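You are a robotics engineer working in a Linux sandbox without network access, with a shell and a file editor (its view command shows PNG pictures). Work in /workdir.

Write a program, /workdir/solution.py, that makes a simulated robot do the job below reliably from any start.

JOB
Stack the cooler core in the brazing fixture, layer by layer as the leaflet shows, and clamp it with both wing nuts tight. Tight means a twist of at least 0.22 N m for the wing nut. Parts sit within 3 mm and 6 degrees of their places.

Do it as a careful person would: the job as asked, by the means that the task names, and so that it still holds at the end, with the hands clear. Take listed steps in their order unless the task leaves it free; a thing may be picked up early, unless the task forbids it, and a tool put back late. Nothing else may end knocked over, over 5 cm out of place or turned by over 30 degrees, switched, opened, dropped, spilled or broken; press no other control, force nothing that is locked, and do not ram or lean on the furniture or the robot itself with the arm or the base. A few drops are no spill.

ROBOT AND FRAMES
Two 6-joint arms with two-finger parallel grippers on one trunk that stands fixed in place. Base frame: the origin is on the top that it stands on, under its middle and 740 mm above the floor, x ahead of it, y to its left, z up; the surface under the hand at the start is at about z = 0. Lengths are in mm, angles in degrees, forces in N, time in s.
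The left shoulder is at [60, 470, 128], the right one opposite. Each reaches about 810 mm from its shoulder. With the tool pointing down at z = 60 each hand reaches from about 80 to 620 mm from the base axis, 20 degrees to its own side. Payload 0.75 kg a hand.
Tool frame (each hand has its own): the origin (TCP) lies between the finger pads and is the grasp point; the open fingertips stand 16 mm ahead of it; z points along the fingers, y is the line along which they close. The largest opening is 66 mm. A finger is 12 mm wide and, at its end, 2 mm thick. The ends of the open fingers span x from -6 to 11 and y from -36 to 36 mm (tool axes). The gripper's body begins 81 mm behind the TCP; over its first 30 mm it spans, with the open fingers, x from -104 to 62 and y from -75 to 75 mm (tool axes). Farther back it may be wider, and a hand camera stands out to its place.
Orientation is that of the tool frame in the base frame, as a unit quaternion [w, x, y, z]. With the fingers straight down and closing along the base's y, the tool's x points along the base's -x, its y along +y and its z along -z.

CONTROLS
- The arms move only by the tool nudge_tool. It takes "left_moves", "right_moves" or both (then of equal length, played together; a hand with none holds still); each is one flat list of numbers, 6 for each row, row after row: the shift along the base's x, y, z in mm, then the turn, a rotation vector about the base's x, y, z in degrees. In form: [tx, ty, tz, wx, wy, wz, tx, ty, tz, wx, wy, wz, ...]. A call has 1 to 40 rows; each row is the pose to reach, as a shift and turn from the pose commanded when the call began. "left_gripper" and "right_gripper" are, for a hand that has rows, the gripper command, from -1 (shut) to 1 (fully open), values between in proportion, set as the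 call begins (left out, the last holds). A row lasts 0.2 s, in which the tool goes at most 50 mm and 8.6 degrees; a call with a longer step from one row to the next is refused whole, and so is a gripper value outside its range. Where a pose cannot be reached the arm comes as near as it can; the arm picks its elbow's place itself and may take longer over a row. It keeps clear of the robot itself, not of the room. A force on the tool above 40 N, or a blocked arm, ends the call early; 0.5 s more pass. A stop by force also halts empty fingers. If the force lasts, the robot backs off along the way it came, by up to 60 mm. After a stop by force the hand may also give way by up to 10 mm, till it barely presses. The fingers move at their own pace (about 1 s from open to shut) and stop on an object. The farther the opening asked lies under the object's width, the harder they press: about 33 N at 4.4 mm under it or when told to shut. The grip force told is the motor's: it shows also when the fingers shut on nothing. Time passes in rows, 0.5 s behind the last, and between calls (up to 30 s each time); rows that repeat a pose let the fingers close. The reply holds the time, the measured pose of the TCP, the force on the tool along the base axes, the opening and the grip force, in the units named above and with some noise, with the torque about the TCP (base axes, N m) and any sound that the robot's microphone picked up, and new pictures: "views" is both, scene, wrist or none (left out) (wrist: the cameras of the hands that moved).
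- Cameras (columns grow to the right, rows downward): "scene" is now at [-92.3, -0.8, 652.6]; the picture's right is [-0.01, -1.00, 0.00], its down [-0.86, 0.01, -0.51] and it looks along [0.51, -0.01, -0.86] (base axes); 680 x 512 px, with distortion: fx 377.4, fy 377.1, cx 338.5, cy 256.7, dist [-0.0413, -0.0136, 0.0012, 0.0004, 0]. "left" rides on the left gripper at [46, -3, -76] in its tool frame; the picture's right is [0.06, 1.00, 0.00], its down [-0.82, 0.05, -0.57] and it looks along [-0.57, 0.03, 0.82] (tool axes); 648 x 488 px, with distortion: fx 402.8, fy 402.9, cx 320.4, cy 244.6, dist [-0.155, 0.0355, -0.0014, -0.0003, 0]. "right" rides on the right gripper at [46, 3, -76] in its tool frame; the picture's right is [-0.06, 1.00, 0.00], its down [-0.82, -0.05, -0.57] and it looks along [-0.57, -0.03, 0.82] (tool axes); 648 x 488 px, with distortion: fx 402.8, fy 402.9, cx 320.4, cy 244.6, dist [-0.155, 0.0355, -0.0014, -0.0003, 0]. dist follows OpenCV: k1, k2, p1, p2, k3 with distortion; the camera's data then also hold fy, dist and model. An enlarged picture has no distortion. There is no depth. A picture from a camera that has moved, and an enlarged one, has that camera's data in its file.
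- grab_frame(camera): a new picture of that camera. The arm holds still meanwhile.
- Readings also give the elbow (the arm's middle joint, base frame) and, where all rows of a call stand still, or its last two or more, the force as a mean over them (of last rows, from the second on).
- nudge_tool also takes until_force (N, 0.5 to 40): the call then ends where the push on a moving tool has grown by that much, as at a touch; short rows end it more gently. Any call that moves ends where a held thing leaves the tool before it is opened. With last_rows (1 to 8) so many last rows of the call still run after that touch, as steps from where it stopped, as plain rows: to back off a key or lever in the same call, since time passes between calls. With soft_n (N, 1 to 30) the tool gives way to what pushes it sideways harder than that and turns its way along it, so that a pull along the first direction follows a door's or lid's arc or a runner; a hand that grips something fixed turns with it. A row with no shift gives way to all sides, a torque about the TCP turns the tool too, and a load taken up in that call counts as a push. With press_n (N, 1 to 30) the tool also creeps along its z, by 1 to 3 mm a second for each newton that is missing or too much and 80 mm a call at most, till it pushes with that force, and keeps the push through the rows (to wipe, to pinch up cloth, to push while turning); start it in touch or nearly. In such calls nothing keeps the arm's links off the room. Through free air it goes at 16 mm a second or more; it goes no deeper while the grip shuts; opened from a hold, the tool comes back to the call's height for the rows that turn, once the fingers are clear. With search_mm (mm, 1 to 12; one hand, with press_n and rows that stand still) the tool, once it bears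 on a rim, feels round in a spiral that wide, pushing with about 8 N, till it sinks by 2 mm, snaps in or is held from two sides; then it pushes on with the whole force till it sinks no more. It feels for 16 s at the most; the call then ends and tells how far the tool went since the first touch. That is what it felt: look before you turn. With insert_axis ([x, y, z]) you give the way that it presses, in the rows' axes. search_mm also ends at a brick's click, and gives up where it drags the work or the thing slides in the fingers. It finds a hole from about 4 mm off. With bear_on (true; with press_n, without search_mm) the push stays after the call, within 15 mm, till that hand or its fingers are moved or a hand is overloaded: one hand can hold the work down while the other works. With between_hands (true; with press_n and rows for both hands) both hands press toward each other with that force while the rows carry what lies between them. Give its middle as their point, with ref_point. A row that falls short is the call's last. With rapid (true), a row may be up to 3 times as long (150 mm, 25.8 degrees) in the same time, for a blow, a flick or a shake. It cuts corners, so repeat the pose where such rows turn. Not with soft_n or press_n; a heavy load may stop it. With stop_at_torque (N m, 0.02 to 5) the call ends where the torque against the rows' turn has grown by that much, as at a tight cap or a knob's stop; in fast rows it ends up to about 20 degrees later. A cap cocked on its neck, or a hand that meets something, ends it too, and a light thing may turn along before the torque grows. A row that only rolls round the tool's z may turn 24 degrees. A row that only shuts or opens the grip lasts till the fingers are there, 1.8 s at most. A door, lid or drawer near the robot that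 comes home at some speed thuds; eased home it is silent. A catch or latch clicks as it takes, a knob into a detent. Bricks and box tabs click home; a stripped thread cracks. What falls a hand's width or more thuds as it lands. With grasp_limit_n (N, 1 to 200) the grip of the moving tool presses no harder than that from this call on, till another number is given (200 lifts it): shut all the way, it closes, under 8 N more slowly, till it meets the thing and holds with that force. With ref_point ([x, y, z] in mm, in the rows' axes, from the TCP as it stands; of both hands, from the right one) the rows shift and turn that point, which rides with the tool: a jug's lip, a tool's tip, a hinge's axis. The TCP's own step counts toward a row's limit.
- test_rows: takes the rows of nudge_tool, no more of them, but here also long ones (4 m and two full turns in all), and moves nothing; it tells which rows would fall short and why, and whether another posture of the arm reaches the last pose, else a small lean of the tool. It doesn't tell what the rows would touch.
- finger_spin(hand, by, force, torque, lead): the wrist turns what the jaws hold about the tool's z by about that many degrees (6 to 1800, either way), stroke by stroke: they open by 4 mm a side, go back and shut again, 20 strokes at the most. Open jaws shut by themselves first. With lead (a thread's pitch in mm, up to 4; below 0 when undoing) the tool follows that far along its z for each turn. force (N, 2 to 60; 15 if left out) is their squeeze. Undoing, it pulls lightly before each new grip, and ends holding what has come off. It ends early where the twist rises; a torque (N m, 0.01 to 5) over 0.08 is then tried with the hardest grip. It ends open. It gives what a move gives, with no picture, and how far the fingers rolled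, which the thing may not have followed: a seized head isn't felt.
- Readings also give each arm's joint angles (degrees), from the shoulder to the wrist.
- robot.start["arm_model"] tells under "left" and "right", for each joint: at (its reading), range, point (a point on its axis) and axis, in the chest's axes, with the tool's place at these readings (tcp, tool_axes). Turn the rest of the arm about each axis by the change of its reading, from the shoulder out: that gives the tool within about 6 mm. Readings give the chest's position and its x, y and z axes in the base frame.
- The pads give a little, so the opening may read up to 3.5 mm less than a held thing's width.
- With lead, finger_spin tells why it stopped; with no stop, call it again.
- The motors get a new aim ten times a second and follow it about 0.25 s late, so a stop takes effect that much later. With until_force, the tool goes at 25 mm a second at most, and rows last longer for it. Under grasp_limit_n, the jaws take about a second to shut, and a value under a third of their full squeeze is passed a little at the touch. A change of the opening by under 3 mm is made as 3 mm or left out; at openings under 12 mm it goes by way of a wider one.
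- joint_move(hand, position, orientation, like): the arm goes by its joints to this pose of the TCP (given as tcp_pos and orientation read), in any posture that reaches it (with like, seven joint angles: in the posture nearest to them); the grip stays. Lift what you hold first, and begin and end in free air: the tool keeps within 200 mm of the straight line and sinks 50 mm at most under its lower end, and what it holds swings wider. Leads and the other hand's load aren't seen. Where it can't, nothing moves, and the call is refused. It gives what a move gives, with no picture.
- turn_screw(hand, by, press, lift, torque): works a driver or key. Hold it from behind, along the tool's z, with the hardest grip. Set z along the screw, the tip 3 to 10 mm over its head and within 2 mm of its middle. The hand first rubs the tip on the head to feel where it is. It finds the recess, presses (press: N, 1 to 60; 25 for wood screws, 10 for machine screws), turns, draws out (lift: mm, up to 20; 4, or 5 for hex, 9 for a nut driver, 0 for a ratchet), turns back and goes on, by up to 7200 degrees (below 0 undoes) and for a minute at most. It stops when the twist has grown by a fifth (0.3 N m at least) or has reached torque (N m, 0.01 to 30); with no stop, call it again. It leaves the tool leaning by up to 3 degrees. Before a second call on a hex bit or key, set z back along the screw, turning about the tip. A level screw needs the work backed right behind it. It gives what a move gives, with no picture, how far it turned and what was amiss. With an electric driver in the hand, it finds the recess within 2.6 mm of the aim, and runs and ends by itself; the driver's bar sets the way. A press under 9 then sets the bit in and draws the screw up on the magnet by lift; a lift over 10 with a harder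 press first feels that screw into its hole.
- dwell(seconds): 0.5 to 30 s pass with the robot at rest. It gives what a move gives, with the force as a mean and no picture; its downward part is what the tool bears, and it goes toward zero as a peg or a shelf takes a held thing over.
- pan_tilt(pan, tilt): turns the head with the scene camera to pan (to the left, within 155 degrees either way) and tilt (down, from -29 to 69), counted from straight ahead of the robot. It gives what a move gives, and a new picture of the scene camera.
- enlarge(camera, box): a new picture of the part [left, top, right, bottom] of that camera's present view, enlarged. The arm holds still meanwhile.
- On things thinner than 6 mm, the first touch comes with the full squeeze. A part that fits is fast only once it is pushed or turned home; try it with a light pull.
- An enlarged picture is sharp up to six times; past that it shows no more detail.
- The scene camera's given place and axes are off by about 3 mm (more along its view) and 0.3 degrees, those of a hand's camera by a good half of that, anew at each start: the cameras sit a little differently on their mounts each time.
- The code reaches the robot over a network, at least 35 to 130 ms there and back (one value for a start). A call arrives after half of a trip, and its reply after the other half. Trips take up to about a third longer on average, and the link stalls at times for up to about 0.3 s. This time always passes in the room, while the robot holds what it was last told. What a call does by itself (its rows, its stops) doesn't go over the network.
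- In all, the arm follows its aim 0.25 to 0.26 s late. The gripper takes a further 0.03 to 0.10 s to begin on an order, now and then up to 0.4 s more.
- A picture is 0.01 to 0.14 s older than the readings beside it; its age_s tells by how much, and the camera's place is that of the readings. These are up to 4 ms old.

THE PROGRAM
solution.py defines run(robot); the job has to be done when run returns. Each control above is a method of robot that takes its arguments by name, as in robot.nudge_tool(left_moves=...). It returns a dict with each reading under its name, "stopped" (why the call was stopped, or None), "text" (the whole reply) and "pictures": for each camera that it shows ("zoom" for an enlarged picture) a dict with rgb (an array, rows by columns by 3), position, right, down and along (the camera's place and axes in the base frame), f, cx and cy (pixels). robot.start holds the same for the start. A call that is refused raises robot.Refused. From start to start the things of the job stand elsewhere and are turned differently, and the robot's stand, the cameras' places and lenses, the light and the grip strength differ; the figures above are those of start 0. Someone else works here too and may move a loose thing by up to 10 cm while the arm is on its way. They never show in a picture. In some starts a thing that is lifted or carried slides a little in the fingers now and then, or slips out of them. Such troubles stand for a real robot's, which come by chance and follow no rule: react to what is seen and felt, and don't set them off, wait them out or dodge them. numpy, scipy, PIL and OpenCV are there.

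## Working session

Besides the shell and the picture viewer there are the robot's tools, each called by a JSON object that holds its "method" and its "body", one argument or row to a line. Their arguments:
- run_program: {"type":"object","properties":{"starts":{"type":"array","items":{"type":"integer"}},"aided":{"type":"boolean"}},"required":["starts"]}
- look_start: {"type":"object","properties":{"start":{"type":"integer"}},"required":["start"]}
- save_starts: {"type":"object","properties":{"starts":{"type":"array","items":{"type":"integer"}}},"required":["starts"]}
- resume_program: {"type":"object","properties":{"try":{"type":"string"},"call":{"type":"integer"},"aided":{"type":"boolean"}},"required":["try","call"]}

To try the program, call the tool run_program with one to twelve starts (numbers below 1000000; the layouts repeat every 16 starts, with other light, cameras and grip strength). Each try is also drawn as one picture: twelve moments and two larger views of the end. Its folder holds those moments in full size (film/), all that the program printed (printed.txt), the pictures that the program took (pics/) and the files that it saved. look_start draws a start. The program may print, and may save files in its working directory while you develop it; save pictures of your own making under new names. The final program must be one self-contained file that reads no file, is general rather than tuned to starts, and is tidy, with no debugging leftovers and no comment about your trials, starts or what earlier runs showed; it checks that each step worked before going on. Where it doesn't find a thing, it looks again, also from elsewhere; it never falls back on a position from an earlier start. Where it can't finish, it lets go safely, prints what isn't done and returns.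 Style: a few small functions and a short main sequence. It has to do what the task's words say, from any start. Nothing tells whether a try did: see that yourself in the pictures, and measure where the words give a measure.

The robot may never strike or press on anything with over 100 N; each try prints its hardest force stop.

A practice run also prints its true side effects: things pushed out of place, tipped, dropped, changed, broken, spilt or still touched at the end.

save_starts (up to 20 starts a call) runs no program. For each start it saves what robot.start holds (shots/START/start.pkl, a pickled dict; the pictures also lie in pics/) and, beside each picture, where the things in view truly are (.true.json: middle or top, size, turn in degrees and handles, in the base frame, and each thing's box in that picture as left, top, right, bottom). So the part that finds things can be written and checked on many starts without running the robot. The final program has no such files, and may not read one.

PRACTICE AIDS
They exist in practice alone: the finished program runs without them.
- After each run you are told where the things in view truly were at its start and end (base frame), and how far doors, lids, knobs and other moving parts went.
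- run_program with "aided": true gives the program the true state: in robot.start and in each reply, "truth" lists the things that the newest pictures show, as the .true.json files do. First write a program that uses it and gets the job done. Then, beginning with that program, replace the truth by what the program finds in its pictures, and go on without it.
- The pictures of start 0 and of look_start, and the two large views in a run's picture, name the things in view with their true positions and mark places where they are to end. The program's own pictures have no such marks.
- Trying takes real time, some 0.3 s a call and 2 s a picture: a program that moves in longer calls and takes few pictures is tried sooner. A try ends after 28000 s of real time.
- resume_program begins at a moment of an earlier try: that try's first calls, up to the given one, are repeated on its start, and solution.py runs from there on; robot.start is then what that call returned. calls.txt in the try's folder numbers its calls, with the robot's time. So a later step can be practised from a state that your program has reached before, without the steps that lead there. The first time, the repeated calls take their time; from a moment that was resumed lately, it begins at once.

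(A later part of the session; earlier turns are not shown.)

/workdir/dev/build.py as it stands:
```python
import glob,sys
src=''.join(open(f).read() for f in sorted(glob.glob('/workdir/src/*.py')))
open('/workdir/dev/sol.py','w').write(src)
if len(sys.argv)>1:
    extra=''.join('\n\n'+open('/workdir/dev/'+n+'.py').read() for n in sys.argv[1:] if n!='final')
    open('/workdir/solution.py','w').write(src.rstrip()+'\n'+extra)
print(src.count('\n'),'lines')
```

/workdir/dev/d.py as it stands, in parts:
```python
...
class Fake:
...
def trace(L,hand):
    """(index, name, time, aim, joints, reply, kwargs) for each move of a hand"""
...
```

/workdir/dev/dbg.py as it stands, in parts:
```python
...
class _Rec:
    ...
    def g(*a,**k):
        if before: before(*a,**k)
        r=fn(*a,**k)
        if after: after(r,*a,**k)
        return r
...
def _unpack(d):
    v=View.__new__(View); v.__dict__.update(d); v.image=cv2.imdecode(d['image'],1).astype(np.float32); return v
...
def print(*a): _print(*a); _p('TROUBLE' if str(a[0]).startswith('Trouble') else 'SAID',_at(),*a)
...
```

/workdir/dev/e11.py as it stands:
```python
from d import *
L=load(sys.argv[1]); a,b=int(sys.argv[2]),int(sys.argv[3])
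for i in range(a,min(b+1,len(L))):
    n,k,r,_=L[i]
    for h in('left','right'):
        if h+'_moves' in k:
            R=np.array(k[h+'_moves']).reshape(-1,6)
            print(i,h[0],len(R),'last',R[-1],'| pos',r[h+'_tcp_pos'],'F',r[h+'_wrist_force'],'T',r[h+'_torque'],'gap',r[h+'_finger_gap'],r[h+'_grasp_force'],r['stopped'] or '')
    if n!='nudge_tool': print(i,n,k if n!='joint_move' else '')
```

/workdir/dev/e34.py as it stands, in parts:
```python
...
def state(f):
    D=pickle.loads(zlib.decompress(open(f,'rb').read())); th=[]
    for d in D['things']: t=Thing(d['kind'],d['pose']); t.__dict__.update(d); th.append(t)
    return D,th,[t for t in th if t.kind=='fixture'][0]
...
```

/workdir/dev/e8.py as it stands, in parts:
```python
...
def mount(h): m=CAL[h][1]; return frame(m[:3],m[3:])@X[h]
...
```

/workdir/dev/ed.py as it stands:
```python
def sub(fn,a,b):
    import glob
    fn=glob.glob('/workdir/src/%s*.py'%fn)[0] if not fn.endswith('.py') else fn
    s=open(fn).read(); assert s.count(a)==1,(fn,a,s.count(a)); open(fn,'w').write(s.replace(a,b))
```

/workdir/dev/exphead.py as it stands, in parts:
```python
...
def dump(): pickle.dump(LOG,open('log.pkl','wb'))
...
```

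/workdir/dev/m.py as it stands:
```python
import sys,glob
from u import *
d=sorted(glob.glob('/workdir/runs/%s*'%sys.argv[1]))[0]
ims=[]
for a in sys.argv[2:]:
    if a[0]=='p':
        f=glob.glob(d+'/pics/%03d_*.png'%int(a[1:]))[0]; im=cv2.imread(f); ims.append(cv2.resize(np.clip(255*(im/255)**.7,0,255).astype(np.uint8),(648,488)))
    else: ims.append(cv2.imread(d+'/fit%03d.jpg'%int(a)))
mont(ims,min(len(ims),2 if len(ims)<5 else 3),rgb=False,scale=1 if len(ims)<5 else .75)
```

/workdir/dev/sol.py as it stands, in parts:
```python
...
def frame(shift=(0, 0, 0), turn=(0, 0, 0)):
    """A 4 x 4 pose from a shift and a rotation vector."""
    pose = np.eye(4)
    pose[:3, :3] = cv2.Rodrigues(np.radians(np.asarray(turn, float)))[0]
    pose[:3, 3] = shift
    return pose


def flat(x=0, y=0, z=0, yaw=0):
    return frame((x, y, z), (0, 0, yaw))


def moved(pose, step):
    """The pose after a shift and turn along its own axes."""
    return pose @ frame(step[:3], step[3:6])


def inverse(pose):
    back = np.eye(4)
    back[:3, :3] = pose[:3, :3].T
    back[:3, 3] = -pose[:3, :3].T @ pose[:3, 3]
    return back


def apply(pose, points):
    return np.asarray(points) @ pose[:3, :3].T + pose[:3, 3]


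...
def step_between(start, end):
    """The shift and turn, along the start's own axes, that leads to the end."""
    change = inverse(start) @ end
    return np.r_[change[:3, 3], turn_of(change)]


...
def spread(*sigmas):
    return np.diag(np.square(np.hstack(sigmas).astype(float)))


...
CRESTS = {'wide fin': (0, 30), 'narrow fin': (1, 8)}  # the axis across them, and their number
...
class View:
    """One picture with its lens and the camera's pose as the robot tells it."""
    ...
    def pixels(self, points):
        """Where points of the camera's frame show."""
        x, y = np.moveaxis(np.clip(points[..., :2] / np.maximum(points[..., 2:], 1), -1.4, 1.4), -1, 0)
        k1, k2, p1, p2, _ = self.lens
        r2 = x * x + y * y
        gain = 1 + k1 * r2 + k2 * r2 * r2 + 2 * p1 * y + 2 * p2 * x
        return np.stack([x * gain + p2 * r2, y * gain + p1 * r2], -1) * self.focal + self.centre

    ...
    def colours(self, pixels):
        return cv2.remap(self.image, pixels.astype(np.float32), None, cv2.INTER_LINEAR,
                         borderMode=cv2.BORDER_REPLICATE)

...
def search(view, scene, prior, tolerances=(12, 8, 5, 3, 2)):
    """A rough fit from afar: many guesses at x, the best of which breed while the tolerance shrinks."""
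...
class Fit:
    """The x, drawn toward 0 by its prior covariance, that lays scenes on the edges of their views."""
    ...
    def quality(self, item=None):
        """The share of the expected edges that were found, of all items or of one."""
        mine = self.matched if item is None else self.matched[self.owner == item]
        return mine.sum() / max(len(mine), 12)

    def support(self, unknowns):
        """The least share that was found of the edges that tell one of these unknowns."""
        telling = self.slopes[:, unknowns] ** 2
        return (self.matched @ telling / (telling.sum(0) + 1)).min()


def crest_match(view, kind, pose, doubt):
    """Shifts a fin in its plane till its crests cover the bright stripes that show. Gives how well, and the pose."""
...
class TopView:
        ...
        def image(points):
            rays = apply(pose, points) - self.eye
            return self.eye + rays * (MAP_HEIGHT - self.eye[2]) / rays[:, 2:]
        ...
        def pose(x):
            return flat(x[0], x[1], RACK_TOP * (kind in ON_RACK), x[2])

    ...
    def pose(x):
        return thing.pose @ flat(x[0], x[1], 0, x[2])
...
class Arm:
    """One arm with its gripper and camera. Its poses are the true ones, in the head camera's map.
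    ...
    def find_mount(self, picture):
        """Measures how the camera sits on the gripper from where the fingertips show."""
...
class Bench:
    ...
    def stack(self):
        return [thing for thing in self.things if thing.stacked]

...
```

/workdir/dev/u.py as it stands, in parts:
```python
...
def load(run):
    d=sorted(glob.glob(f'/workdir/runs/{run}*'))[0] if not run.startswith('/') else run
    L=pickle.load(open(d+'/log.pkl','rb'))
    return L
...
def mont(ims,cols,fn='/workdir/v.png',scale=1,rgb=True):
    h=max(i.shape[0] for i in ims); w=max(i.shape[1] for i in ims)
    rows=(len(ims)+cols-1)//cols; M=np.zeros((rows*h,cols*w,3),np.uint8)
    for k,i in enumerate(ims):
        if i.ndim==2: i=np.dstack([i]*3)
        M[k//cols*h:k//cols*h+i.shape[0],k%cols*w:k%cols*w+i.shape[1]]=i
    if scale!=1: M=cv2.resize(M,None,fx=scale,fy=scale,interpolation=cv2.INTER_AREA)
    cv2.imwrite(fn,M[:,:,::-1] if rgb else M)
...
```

View /workdir/v.png

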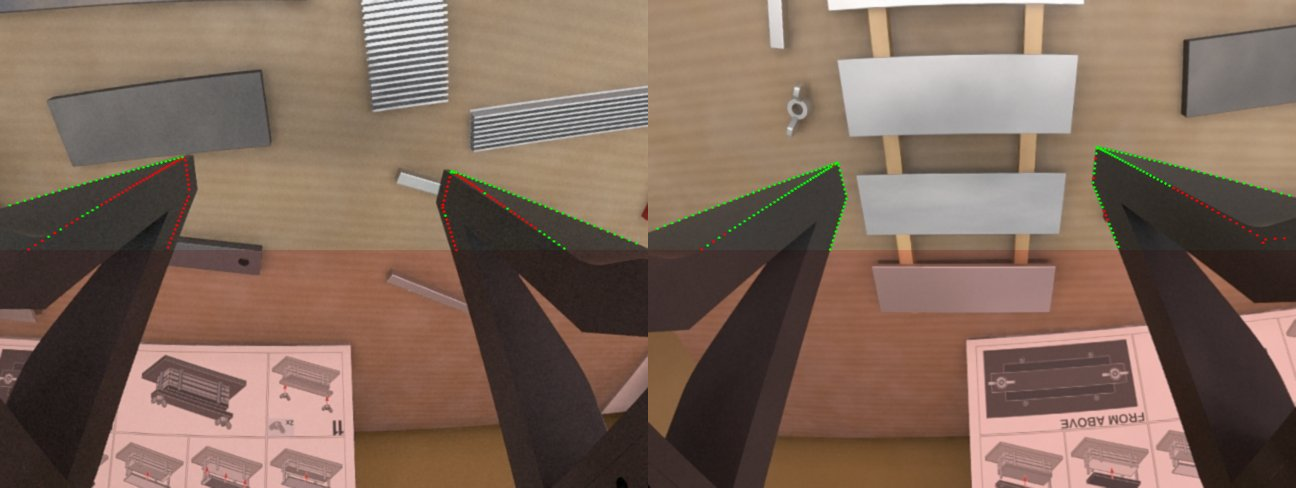

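```bash
cd /workdir/dev; cat > p19.py <<'E'
from ed import sub
sub('50','''        view, prior = View(picture), self.doubt[9:, 9:]
        view.open[250:] = 0
        fit = Fit([(view, scene)], prior, search(view, scene, prior, (8, 5, 3)))
        if fit.quality() > 0.5:
            self.errors[9:], self.doubt[9:, 9:] = fit.x, fit.covariance + spread([0.15] * 3, [0.02] * 3)
        return fit.quality() > 0.5
''','''        view, sight = View(picture), np.r_[self.mount[:3, 2], 0, 0, 0]
        view.open[250:] = 0
        prior = self.doubt[9:, 9:] + np.outer(3 * sight, 3 * sight)
        guess = search(view, scene, prior, (8, 5, 3))
        fit = max((Fit([(view, scene)], prior, guess + shift * sight) for shift in range(-6, 7, 2)), key=Fit.quality)
        if fit.quality() > 0.7:
            self.errors[9:], self.doubt[9:, 9:] = fit.x, fit.covariance + spread([0.15] * 3, [0.02] * 3)
        return fit.quality() > 0.7
''')
E
python3 p19.py; python3 build.py; cat > e39.py <<'E'
from d import *
import re
np.set_printoptions(precision=1,suppress=True,linewidth=200)
seen=set(); Q=[]
q=[0]; f0=Fit.quality
for run in sorted(glob.glob('/workdir/runs/*_start*'))[::-1]:
    s=run.split('start')[-1]
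    if s in seen or not glob.glob(run+'/log.pkl') or not glob.glob(run+'/trace.txt'): continue
    old=[l for l in open(run+'/trace.txt') if 'find_mount' in l]
    if len(old)!=2: continue
    seen.add(s); L=load(run); F=Fake(L); out=s
    for h,o in zip(('left','right'),old):
        a=Arm(F,h); qs=[]
        Fit.quality=lambda self,item=None:(qs.append(f0(self,item)),qs[-1])[1]
        ok=a.find_mount(F.start['pictures'][h]); x=np.array(re.search(r'x \[(.*)\]',o)[1].split(),float); oq=float(re.search(r'q ([\d.]+)',o)[1])
        Q.append(max(qs))
        if not ok or np.abs(a.errors[9:12]-x[:3]).max()>.7 or max(qs)<.78: print(s,h,ok,'q %.2f was %.2f'%(max(qs),oq),a.errors[9:12],x[:3],np.round(qs[:7],2).tolist())
print(len(Q),np.percentile(Q,[0,5,50,100]).round(2).tolist())
E
time python3 e39.py
```

```text
1831 lines
229 left True q 0.88 was 0.54 [ 4.9  0.4 -6.1] [2.8 0.7 0.2] [0.2199999988079071, 0.8799999952316284, 0.8799999952316284, 0.8799999952316284, 0.5799999833106995, 0.1899999976158142, 0.1899999976158142]
220 right True q 0.93 was 0.83 [ 0.7 -0.1 -5.6] [ 0.  -0.7 -3.2] [0.1599999964237213, 0.20000000298023224, 0.9300000071525574, 0.9300000071525574, 0.8199999928474426, 0.18000000715255737, 0.14000000059604645]
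37 left True q 0.91 was 0.64 [ 1.1  1.3 -3.2] [ 0.4  0.7 -0.8] [0.15000000596046448, 0.30000001192092896, 0.9100000262260437, 0.8999999761581421, 0.9100000262260437, 0.27000001072883606, 0.15000000596046448]
7 left True q 0.77 was 0.77 [-1.   0.3  1.1] [-1.   0.3  1. ] [0.10000000149011612, 0.2199999988079071, 0.7699999809265137, 0.7699999809265137, 0.7300000190734863, 0.33000001311302185, 0.38999998569488525]
92 [0.77, 0.8, 0.91, 0.96]
real	0m15.983s
user	0m27.910s
sys	0m1.383s
```

```bash
cd /workdir/dev; sed -i 's/fit.quality() > 0.7/fit.quality() > 0.55/' ../src/50_arm.py; sed -n 217,233p ../runs/043_start230/trace.txt | sed 's/  */ /g' | cut -c1-135 | tail -4; python3 m.py 043_start230 96 97 103 111
```

```text
 trim z102 [ 0.1 -0.2 -2.7 0.3 -0.4 -0.1] @614
 lower z44 [ 0.8 -2. 0.1 -0.3 -0.2 -0.3] @615
 trim z44 [ 0.5 -0.6 1.2 0.1 -0.2 -0.1] @617
 fit 90 @627 stack_part/head short bar q 0.75/74 s 0.38 x [ 2.6 0.5 0.1 -0.1 0. -0.2]
```

View /workdir/v.png

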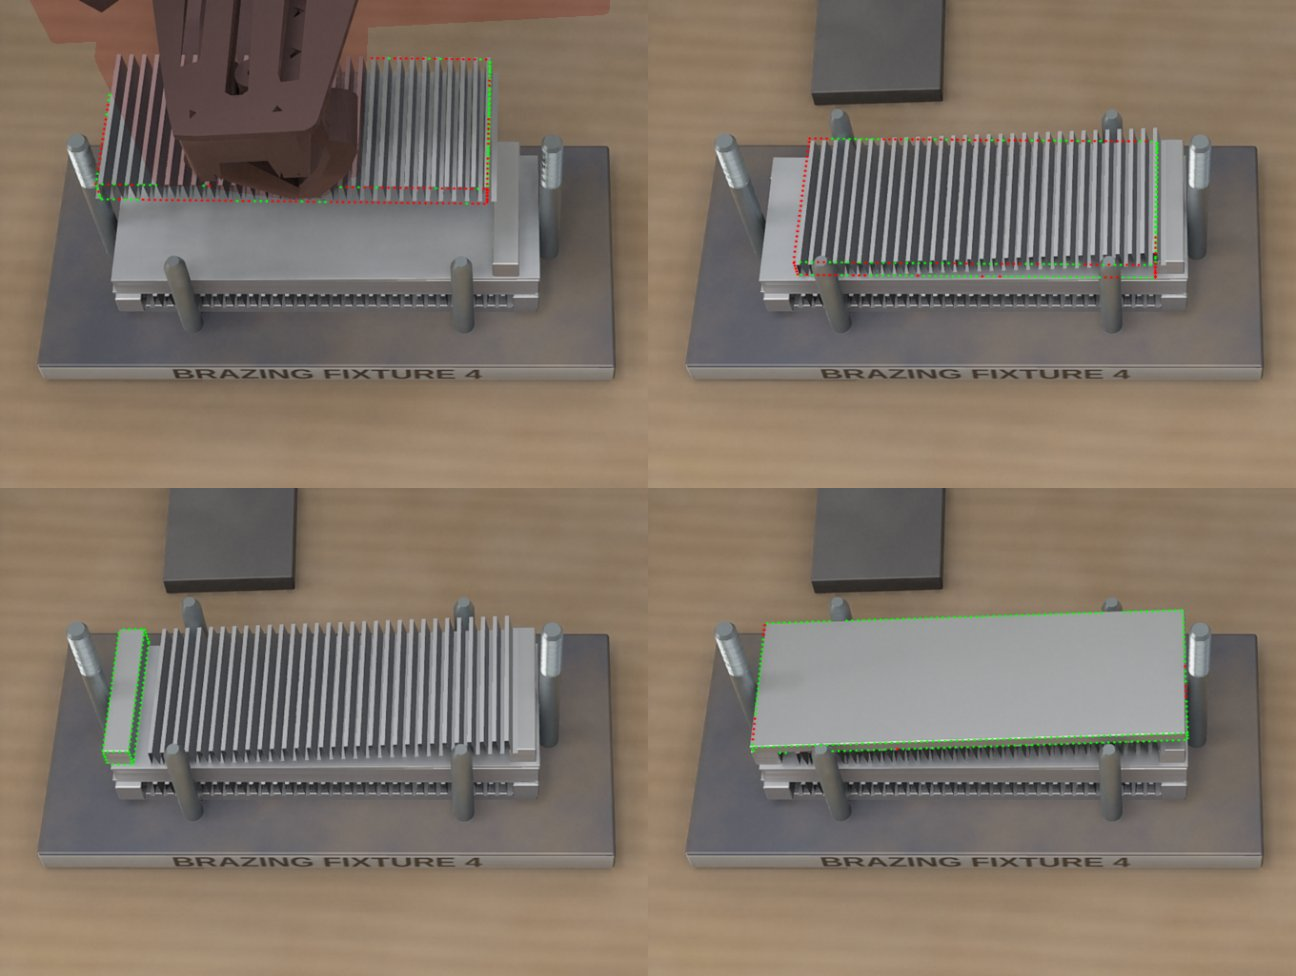

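```bash
cd /workdir/dev; sed -n 217,233p ../runs/043_start230/trace.txt | sed 's/  */ /g' | cut -c1-135; python3 e11.py 043_start230 614 622;  python3 m.py 043_start230 87 88 89 90
```

```text
== short bar @593 t929
 take left short bar [460.5 41.2 0. ] yaw -177 hold [3. 0. 1.9] lean 5 cost 0.4 to [261.7 -2.7 43.8] @593 t929
 fit 85 @597 take_bearings q 0.91/438 s 0.87 x [ 0.2 -0.2 -0.1 -0. -0. 0. ]
 lower z32 [-1.2 -0.1 0.4 -0.2 0.2 0.1] @598
 fit 86 @599 look_at/hand short bar q 0.92/87 s 0.83 x [ 0.2 -0.2 0. 0. 0. 0.4]
 top 10.0
 lower z2 [-0. -0.7 1.2 -0.2 -0.1 0.1] @601
 trim z3 [-0. -0.7 0. -0.2 -0.1 0.1] @601
 took gap 53.1 force 22.6 @602 t949
 fit 87 @608 check_grip/hand short bar q 0.94/110 s 0.89 x [-0.2 -0.1 0.2 0. -0.9 0. ]
 trim z101 [-0.3 -0.3 -1.2 0. 0.1 -0.2] @609
 fit 88 @610 check_grip/hand short bar q 0.98/110 s 0.98 x [-0. 0. 0. 0. 0.1 -0. ]
 fit 89 @610 check_aim/hand fixture q 0.79/117 s 0.76 x [-0.4 0.1 0.1 0. -0. -0. ]
 trim z102 [ 0.1 -0.2 -2.7 0.3 -0.4 -0.1] @614
 lower z44 [ 0.8 -2. 0.1 -0.3 -0.2 -0.3] @615
 trim z44 [ 0.5 -0.6 1.2 0.1 -0.2 -0.1] @617
 fit 90 @627 stack_part/head short bar q 0.75/74 s 0.38 x [ 2.6 0.5 0.1 -0.1 0. -0.2]
614 l 5 last [ 0.07  0.03 -1.33 -0.07 -0.04  0.05] | pos [263.1, -6.4, 114.5] F [-3.8, 9.1, -3.7] T [-0.23, -0.02, -0.01] gap 53.1 23.0 
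615 l 15 last [  1.    -2.24 -55.79  -0.58   0.3    0.32] | pos [263.7, -7.8, 60.0] F [1.4, -4.6, -0.8] T [0.07, -0.06, 0.0] gap 53.1 23.6 
616 l 5 last [-0.06 -0.08  0.29  0.23 -0.05 -0.01] | pos [263.9, -7.4, 60.2] F [-0.4, 1.2, -2.1] T [-0.22, -0.03, 0.0] gap 53.1 23.1 
617 l 5 last [ 0.02  0.02  0.16  0.01 -0.04  0.  ] | pos [263.4, -6.5, 61.1] F [-0.3, 0.7, -1.3] T [0.09, 0.1, 0.02] gap 53.1 22.7 
618 l 5 last [ 0.42 -0.47  0.72 -0.15 -0.09 -0.08] | pos [264.3, -8.0, 63.2] F [-3.9, 9.6, -3.0] T [-0.22, -0.03, 0.02] gap 53.1 22.8 
619 l 2 last [0. 0. 0. 0. 0. 0.] | pos [264.4, -9.1, 63.2] F [2.7, -8.2, 2.0] T [0.17, 0.17, -0.04] gap 64.1 0.0 
620 l 10 last [ 0.26 -0.82 57.65 -0.56 -0.33 -0.27] | pos [265.7, -12.2, 119.3] F [4.5, -10.0, 2.5] T [0.19, 0.13, 0.01] gap 64.1 0.1 
621 l 6 last [ 0.46 -1.02 21.5  -0.38 -0.15 -0.1 ] | pos [265.3, -11.6, 139.6] F [-4.1, 9.4, -4.6] T [-0.21, -0.06, 0.02] gap 64.1 0.0 
622 joint_move 
```

View /workdir/v.png

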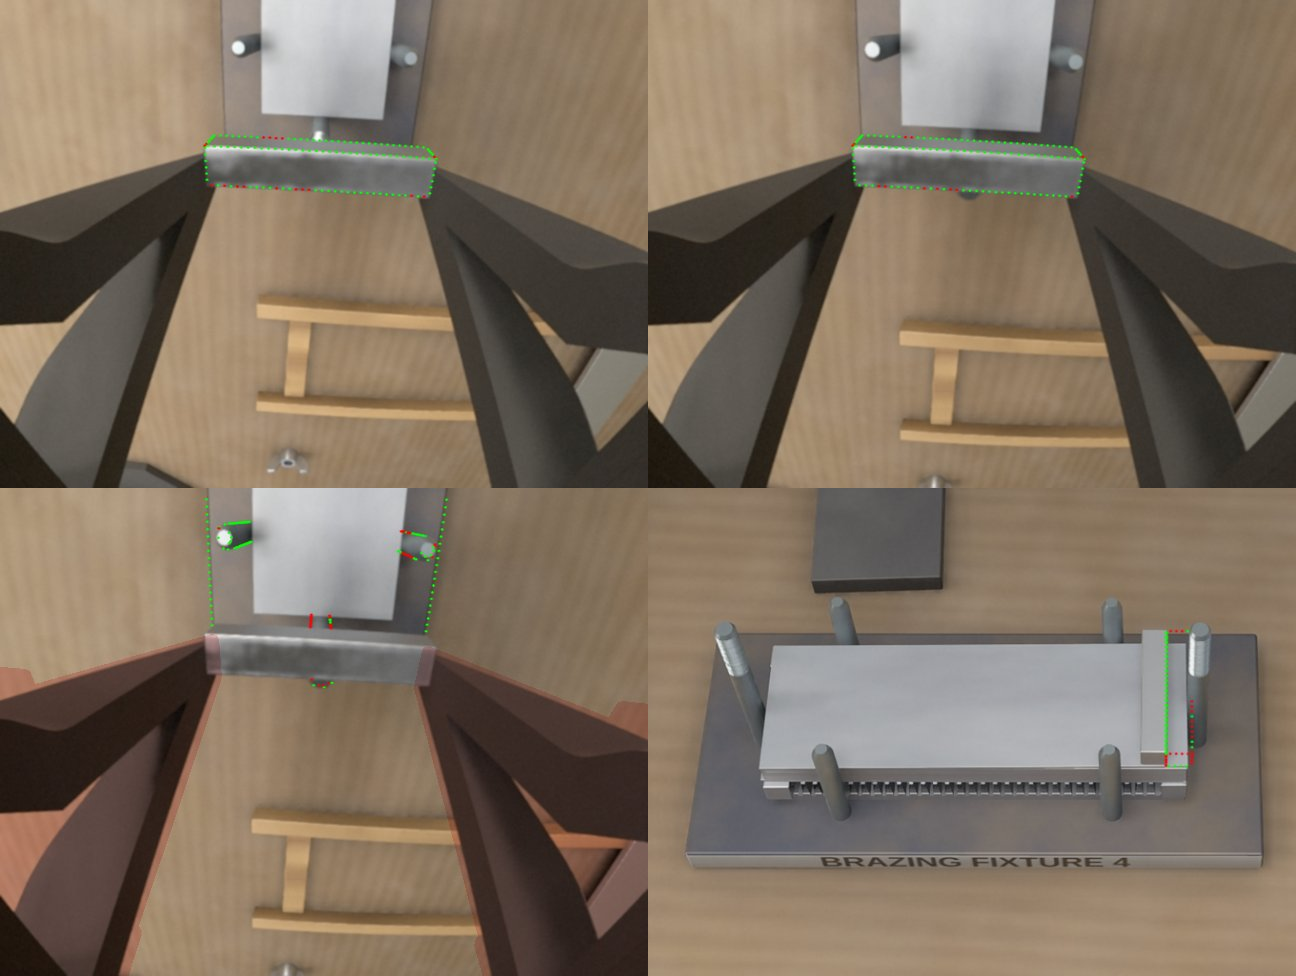

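```bash
cd /workdir/dev; python3 build.py; cat > e40.py <<'E'
from d import *
from e34 import state,_unpack
import collections,multiprocessing as mp
cv2.setNumThreads(1)
def cases(run):
    prev=set(); out=[]
    for f in sorted(glob.glob(run+'/state_*.z'),key=lambda f:int(f.split('_')[-1][:-2])):
        if any(k in f for k in('hunt','trouble','tighten','end')): continue
        D,th,fx=state(f); st=[t for t in th if t.stacked and t.kind!='wing nut']
        key=lambda t:(t.kind,tuple(np.round(step_between(fx.pose,t.pose)[:3]/3)))
        new=[t for t in st if key(t) not in prev]; prev={key(t) for t in st}
        if len(new)==1:
            v=_unpack(D['before'][1]); v.open[:]=1; out.append((run[-12:],len(st),new[0],[t for t in st if t is not new[0]]+[fx],v,fx))
    return out
if __name__=='__main__':
    C=[c for run in sorted(glob.glob('/workdir/runs/043_*')+glob.glob('/workdir/runs/039_*')+glob.glob('/workdir/runs/035_*')) for c in cases(run)]
    for c in C: c[4].image=c[4].image.astype(np.uint8)
    pickle.dump(C,open('/tmp/checks.pkl','wb')); print(collections.Counter(c[2].kind for c in C))
E
python3 e40.py; cat > e41.py <<'E'
from d import *
np.set_printoptions(precision=2,suppress=True,linewidth=200)
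C=pickle.load(open('/tmp/checks.pkl','rb')); R=[]
for run,n,t,scr,v,fx in C:
    if t.kind!='wide fin': continue
    v.image=v.image.astype(np.float32); doubt=spread(2,.3,1,1,1,.5)
    ms=[max((crest_match(v,t.kind,t.pose@g@flat(yaw=yaw),doubt) for yaw in np.arange(-1,1.1,.5)),key=first) for g in (np.eye(4),frame((0,0,5),(0,-4.2,0)),frame((0,0,5),(0,4.2,0)))]
    R.append((ms[0][0]-ms[1][0],run,n,np.array([m[0] for m in ms]),step_between(t.pose,ms[0][1])[[0,1,5]]))
R.sort(key=first)
for r in R[:8]+R[-2:]: print('%.3f'%r[0],*r[1:])
print(len(R),np.median([r[0] for r in R]))
E
python3 e41.py
```

```text
1831 lines
Counter({'short bar': 124, 'thin sheet': 64, 'wide fin': 62, 'thick plate': 61, 'narrow fin': 36, 'long bar': 35, 'graphite block': 29, 'pressure bar': 29})
-0.074 035_start209 3 [0.6  0.67 0.64] [0.38 0.38 0.  ]
-0.063 035_start209 11 [0.64 0.71 0.66] [0.   0.38 0.  ]
-0.052 035_start219 3 [0.65 0.7  0.62] [0.   0.38 0.  ]
-0.047 039_start225 3 [0.65 0.7  0.67] [0.   0.38 0.  ]
-0.037 035_start219 11 [0.69 0.73 0.64] [0.38 0.38 0.  ]
-0.025 039_start225 11 [0.7  0.72 0.67] [-0.    0.38  0.5 ]
-0.019 043_start230 11 [0.88 0.9  0.59] [ 1.14  0.37 -0.5 ]
-0.013 035_start216 3 [0.71 0.72 0.68] [0.38 0.38 0.  ]
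0.097 035_start210 11 [0.84 0.74 0.8 ] [0.38 0.38 0.  ]
0.097 043_start226 11 [0.7  0.61 0.72] [0.76 0.   0.  ]
62 0.043935832569009625
```

```bash
cd /workdir/dev; cat > e42.py <<'E'
from d import *
np.set_printoptions(precision=1,suppress=True,linewidth=200)
C=pickle.load(open('/tmp/checks.pkl','rb')); R=[]; ims=[]
def far_edge(view,pose,x):
    ys=np.arange(20,40,.5)
    points=np.stack(np.broadcast_arrays(np.arange(-4.5,4.6,.5)[:,None]+x,ys,10),-1)
    tone=np.log(view.colours(view.pixels(apply(inverse(view.pose)@pose,points))).mean(2)+25)
    prof=tone.std(0)
    return ys[np.argmax(np.cumsum(prof-prof[:10].mean()/2))]
for run,n,t,scr,v,fx in C:
    if t.kind!='wide fin': continue
    v.image=v.image.astype(np.float32)
    e=[far_edge(v,t.pose,x) for x in (-62,-35,0,35,62)]
    R.append((e[-1]-e[0],run,n,np.array(e)))
    if run in('043_start230','035_start209','035_start219','039_start225','043_start226'):
        ys,xs=np.meshgrid(np.arange(42,15,-.25),np.arange(-85,85,.25),indexing='ij')
        ims.append(np.clip(255*(v.colours(v.pixels(apply(inverse(v.pose)@t.pose,np.dstack([xs,ys,xs*0+10]))))/255)**.8,0,255).astype(np.uint8))
R.sort(key=first)
for r in R[:5]+R[-6:]: print('%.1f'%r[0],*r[1:])
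mont(ims,2)
E
python3 e42.py
```

```text
-1.0 035_start210 11 [27.  27.  27.  27.5 26. ]
-0.5 035_start208 3 [27.5 27.5 27.  27.  27. ]
-0.5 035_start213 3 [28.  28.  28.  27.5 27.5]
-0.5 035_start215 11 [27.5 27.  27.5 27.  27. ]
-0.5 039_start220 3 [27.5 27.5 27.  27.  27. ]
1.0 039_start224 3 [27.  27.5 27.5 27.5 28. ]
1.0 039_start228 3 [27.  27.5 27.5 28.  28. ]
1.0 039_start230 11 [26.5 27.5 27.  27.5 27.5]
1.0 043_start212 11 [26.5 27.  27.  27.  27.5]
1.0 043_start220 11 [26.5 27.  27.5 27.5 27.5]
6.0 043_start230 11 [27.5 29.  29.5 31.5 33.5]
```

View /workdir/v.png

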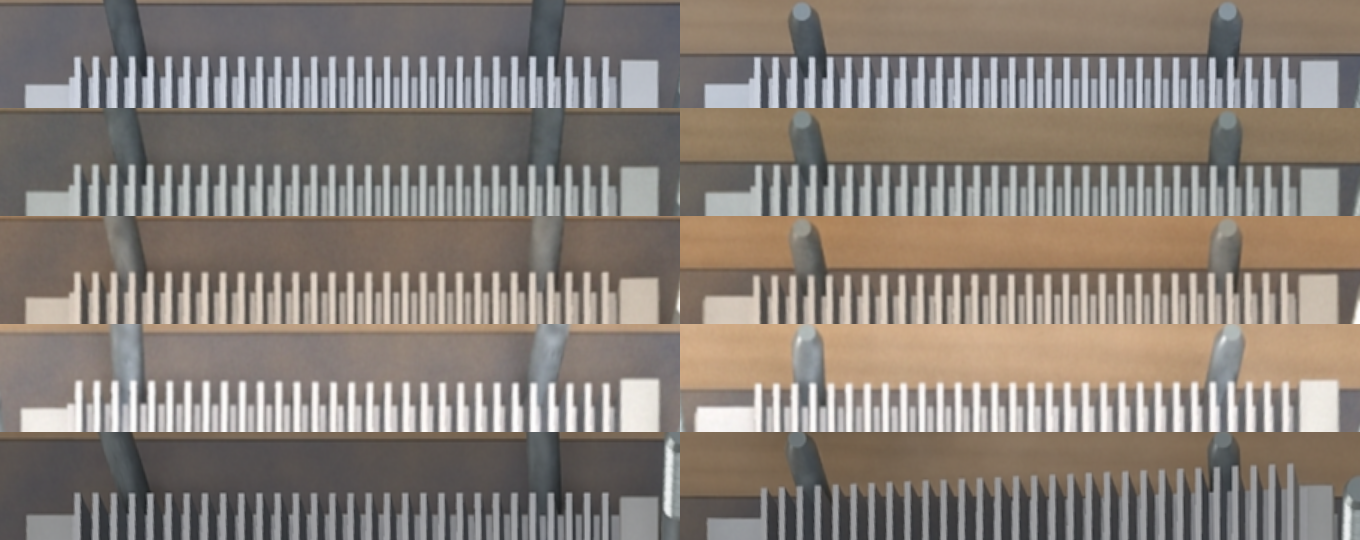

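```bash
cd /workdir/dev; cat > e43.py <<'E'
from d import *
import collections,multiprocessing as mp
np.set_printoptions(precision=2,suppress=True,linewidth=200)
cv2.setNumThreads(1)
C=pickle.load(open('/tmp/checks.pkl','rb'))
def fitq(v,t,scr,pose,doubt):
    back=inverse(v.pose); S=[(o.shape,back@o.pose,0) for o in scr]
    scene=lambda x:[(t.shape,back@moved(pose,x),1),*S]
    f=max((Fit([(v,scene)],doubt,g) for g in (search(v,scene,doubt),None)),key=Fit.quality)
    return f.quality(),f.support([0,1]),step_between(t.pose,moved(pose,f.x))
def one(i):
    run,n,t,scr,v,fx=C[i]; v.image=v.image.astype(np.float32)
    if t.kind in('short bar','long bar'):
        ax=int(t.kind=='long bar'); d=spread(2+3*ax,2,1,1,1,1.5)
        return run,n,t.kind,[fitq(v,t,scr,t.pose@frame(np.eye(3)[ax]*s),d) for s in (0,-8,8)]
    if t.kind not in CRESTS: return run,n,t.kind,[fitq(v,t,scr,t.pose,spread(1,.5,3,2,2,.3))]
if __name__=='__main__':
    R=[r for r in mp.Pool(2).map(one,range(len(C))) if r]; pickle.dump(R,open('/tmp/r.pkl','wb'))
    for k in('short bar','long bar'):
        ax=int(k=='long bar'); rows=[]
        for run,n,kind,F in R:
            if kind==k:
                rival=max([f for f in F[1:] if abs(f[2][ax])>4.5] or [(0,0,np.zeros(6))],key=first); rows.append((F[0][0]-rival[0],run,n,F[0],rival))
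        rows.sort(key=first); print(k)
        for r in rows[:7]: print('  %.2f'%r[0],r[1],r[2],'q %.2f s %.2f'%r[3][:2],r[3][2][:3],'rival q %.2f s %.2f'%r[4][:2],r[4][2][:3])
        print('  lowest s',np.sort([r[3][1] for r in rows])[:8],'lowest q',np.sort([r[3][0] for r in rows])[:8])
    for k in('thick plate','thin sheet','graphite block','pressure bar'):
        rows=[(run,n,F[0]) for run,n,kind,F in R if kind==k]; X=np.array([r[2][2] for r in rows if not(r[0]=='043_start230' and r[1]>12)])
        print(k,'mean',X.mean(0),'max',np.abs(X).max(0),'q',np.sort([r[2][0] for r in rows])[:3],[r[2][2] for r in rows if r[0]=='043_start230' and r[1]>12])
E
time python3 e43.py
```

```text
short bar
  -0.18 043_start230 10 q 0.77 s 0.37 [2.61 0.51 0.07] rival q 0.95 s 0.94 [-6.36  0.98  0.13]
  -0.00 043_start221 4 q 0.97 s 0.78 [ 0.03  0.02 -0.01] rival q 0.97 s 0.83 [9.45 0.74 0.02]
  0.00 039_start223 4 q 0.94 s 0.78 [-0.54  0.07  0.03] rival q 0.94 s 0.75 [8.95 1.04 0.12]
  0.00 043_start231 12 q 0.97 s 0.83 [ 0.07 -0.19 -0.07] rival q 0.96 s 0.87 [ 8.96 -0.43 -0.19]
  0.01 039_start220 4 q 0.97 s 0.79 [-0.05  0.06 -0.01] rival q 0.96 s 0.79 [ 9.27  0.4  -0.04]
  0.01 043_start221 12 q 0.97 s 0.90 [-0.52 -0.32 -0.01] rival q 0.97 s 0.83 [ 8.94 -0.21 -0.13]
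  0.01 039_start220 12 q 0.99 s 0.98 [-0.75 -0.32 -0.01] rival q 0.98 s 0.88 [ 8.78  0.01 -0.01]
  lowest s [0.37 0.71 0.72 0.73 0.73 0.77 0.78 0.78] lowest q [0.77 0.94 0.94 0.94 0.94 0.95 0.95 0.96]
long bar
  -0.01 043_start229 8 q 0.98 s 0.92 [ 0.74 -0.26  0.03] rival q 0.98 s 0.78 [-0.52 13.92  0.76]
  0.01 035_start213 8 q 1.00 s 0.99 [-0.28 -0.75  0.03] rival q 0.98 s 0.79 [ 0.92 13.45  0.79]
  0.10 043_start226 6 q 0.72 s 0.38 [-0.02 -0.74 -0.1 ] rival q 0.62 s 0.50 [-1.81  6.42 -0.08]
  0.12 039_start226 6 q 0.76 s 0.74 [0.23 0.51 0.31] rival q 0.64 s 0.63 [ 0.15  6.48 -0.06]
  0.21 035_start212 8 q 1.00 s 0.99 [-0.32  0.71  0.2 ] rival q 0.79 s 0.43 [-0.33 -8.25 -0.  ]
  0.22 039_start227 6 q 0.86 s 0.85 [-0.55 -0.04  0.11] rival q 0.65 s 0.52 [-0.08  6.59 -0.1 ]
  0.26 039_start224 6 q 0.92 s 0.91 [0.8  0.15 0.19] rival q 0.65 s 0.61 [ 0.88  6.57 -0.1 ]
  lowest s [0.38 0.74 0.85 0.88 0.89 0.91 0.92 0.92] lowest q [0.72 0.76 0.86 0.89 0.9  0.92 0.95 0.95]
thick plate mean [ 0.    0.17 -0.61 -0.69 -0.   -0.04] max [0.78 0.5  1.97 1.75 0.88 0.18] q [0.89 0.9  0.93] [array([ 0.43,  0.49,  4.23, -1.44, -3.62,  0.06])]
thin sheet mean [-0.03 -0.01  0.27 -0.33  0.07  0.02] max [0.88 0.37 2.34 1.71 0.82 0.16] q [0.75 0.75 0.81] []
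graphite block mean [-0.    0.08 -0.65 -0.18  0.05 -0.  ] max [0.81 0.51 1.77 0.65 0.48 0.19] q [0.97 0.97 0.98] [array([ 0.82,  0.38,  4.02, -0.23, -3.42,  0.09])]
pressure bar mean [-0.2   0.02 -0.96 -1.37 -0.06  0.02] max [1.12 0.36 2.65 3.49 1.24 0.11] q [0.92 0.94 0.96] [array([ 0.32,  0.54,  4.  ,  0.3 , -3.9 ,  0.11])]
real	1m52.272s
user	3m35.199s
sys	0m6.688s
```

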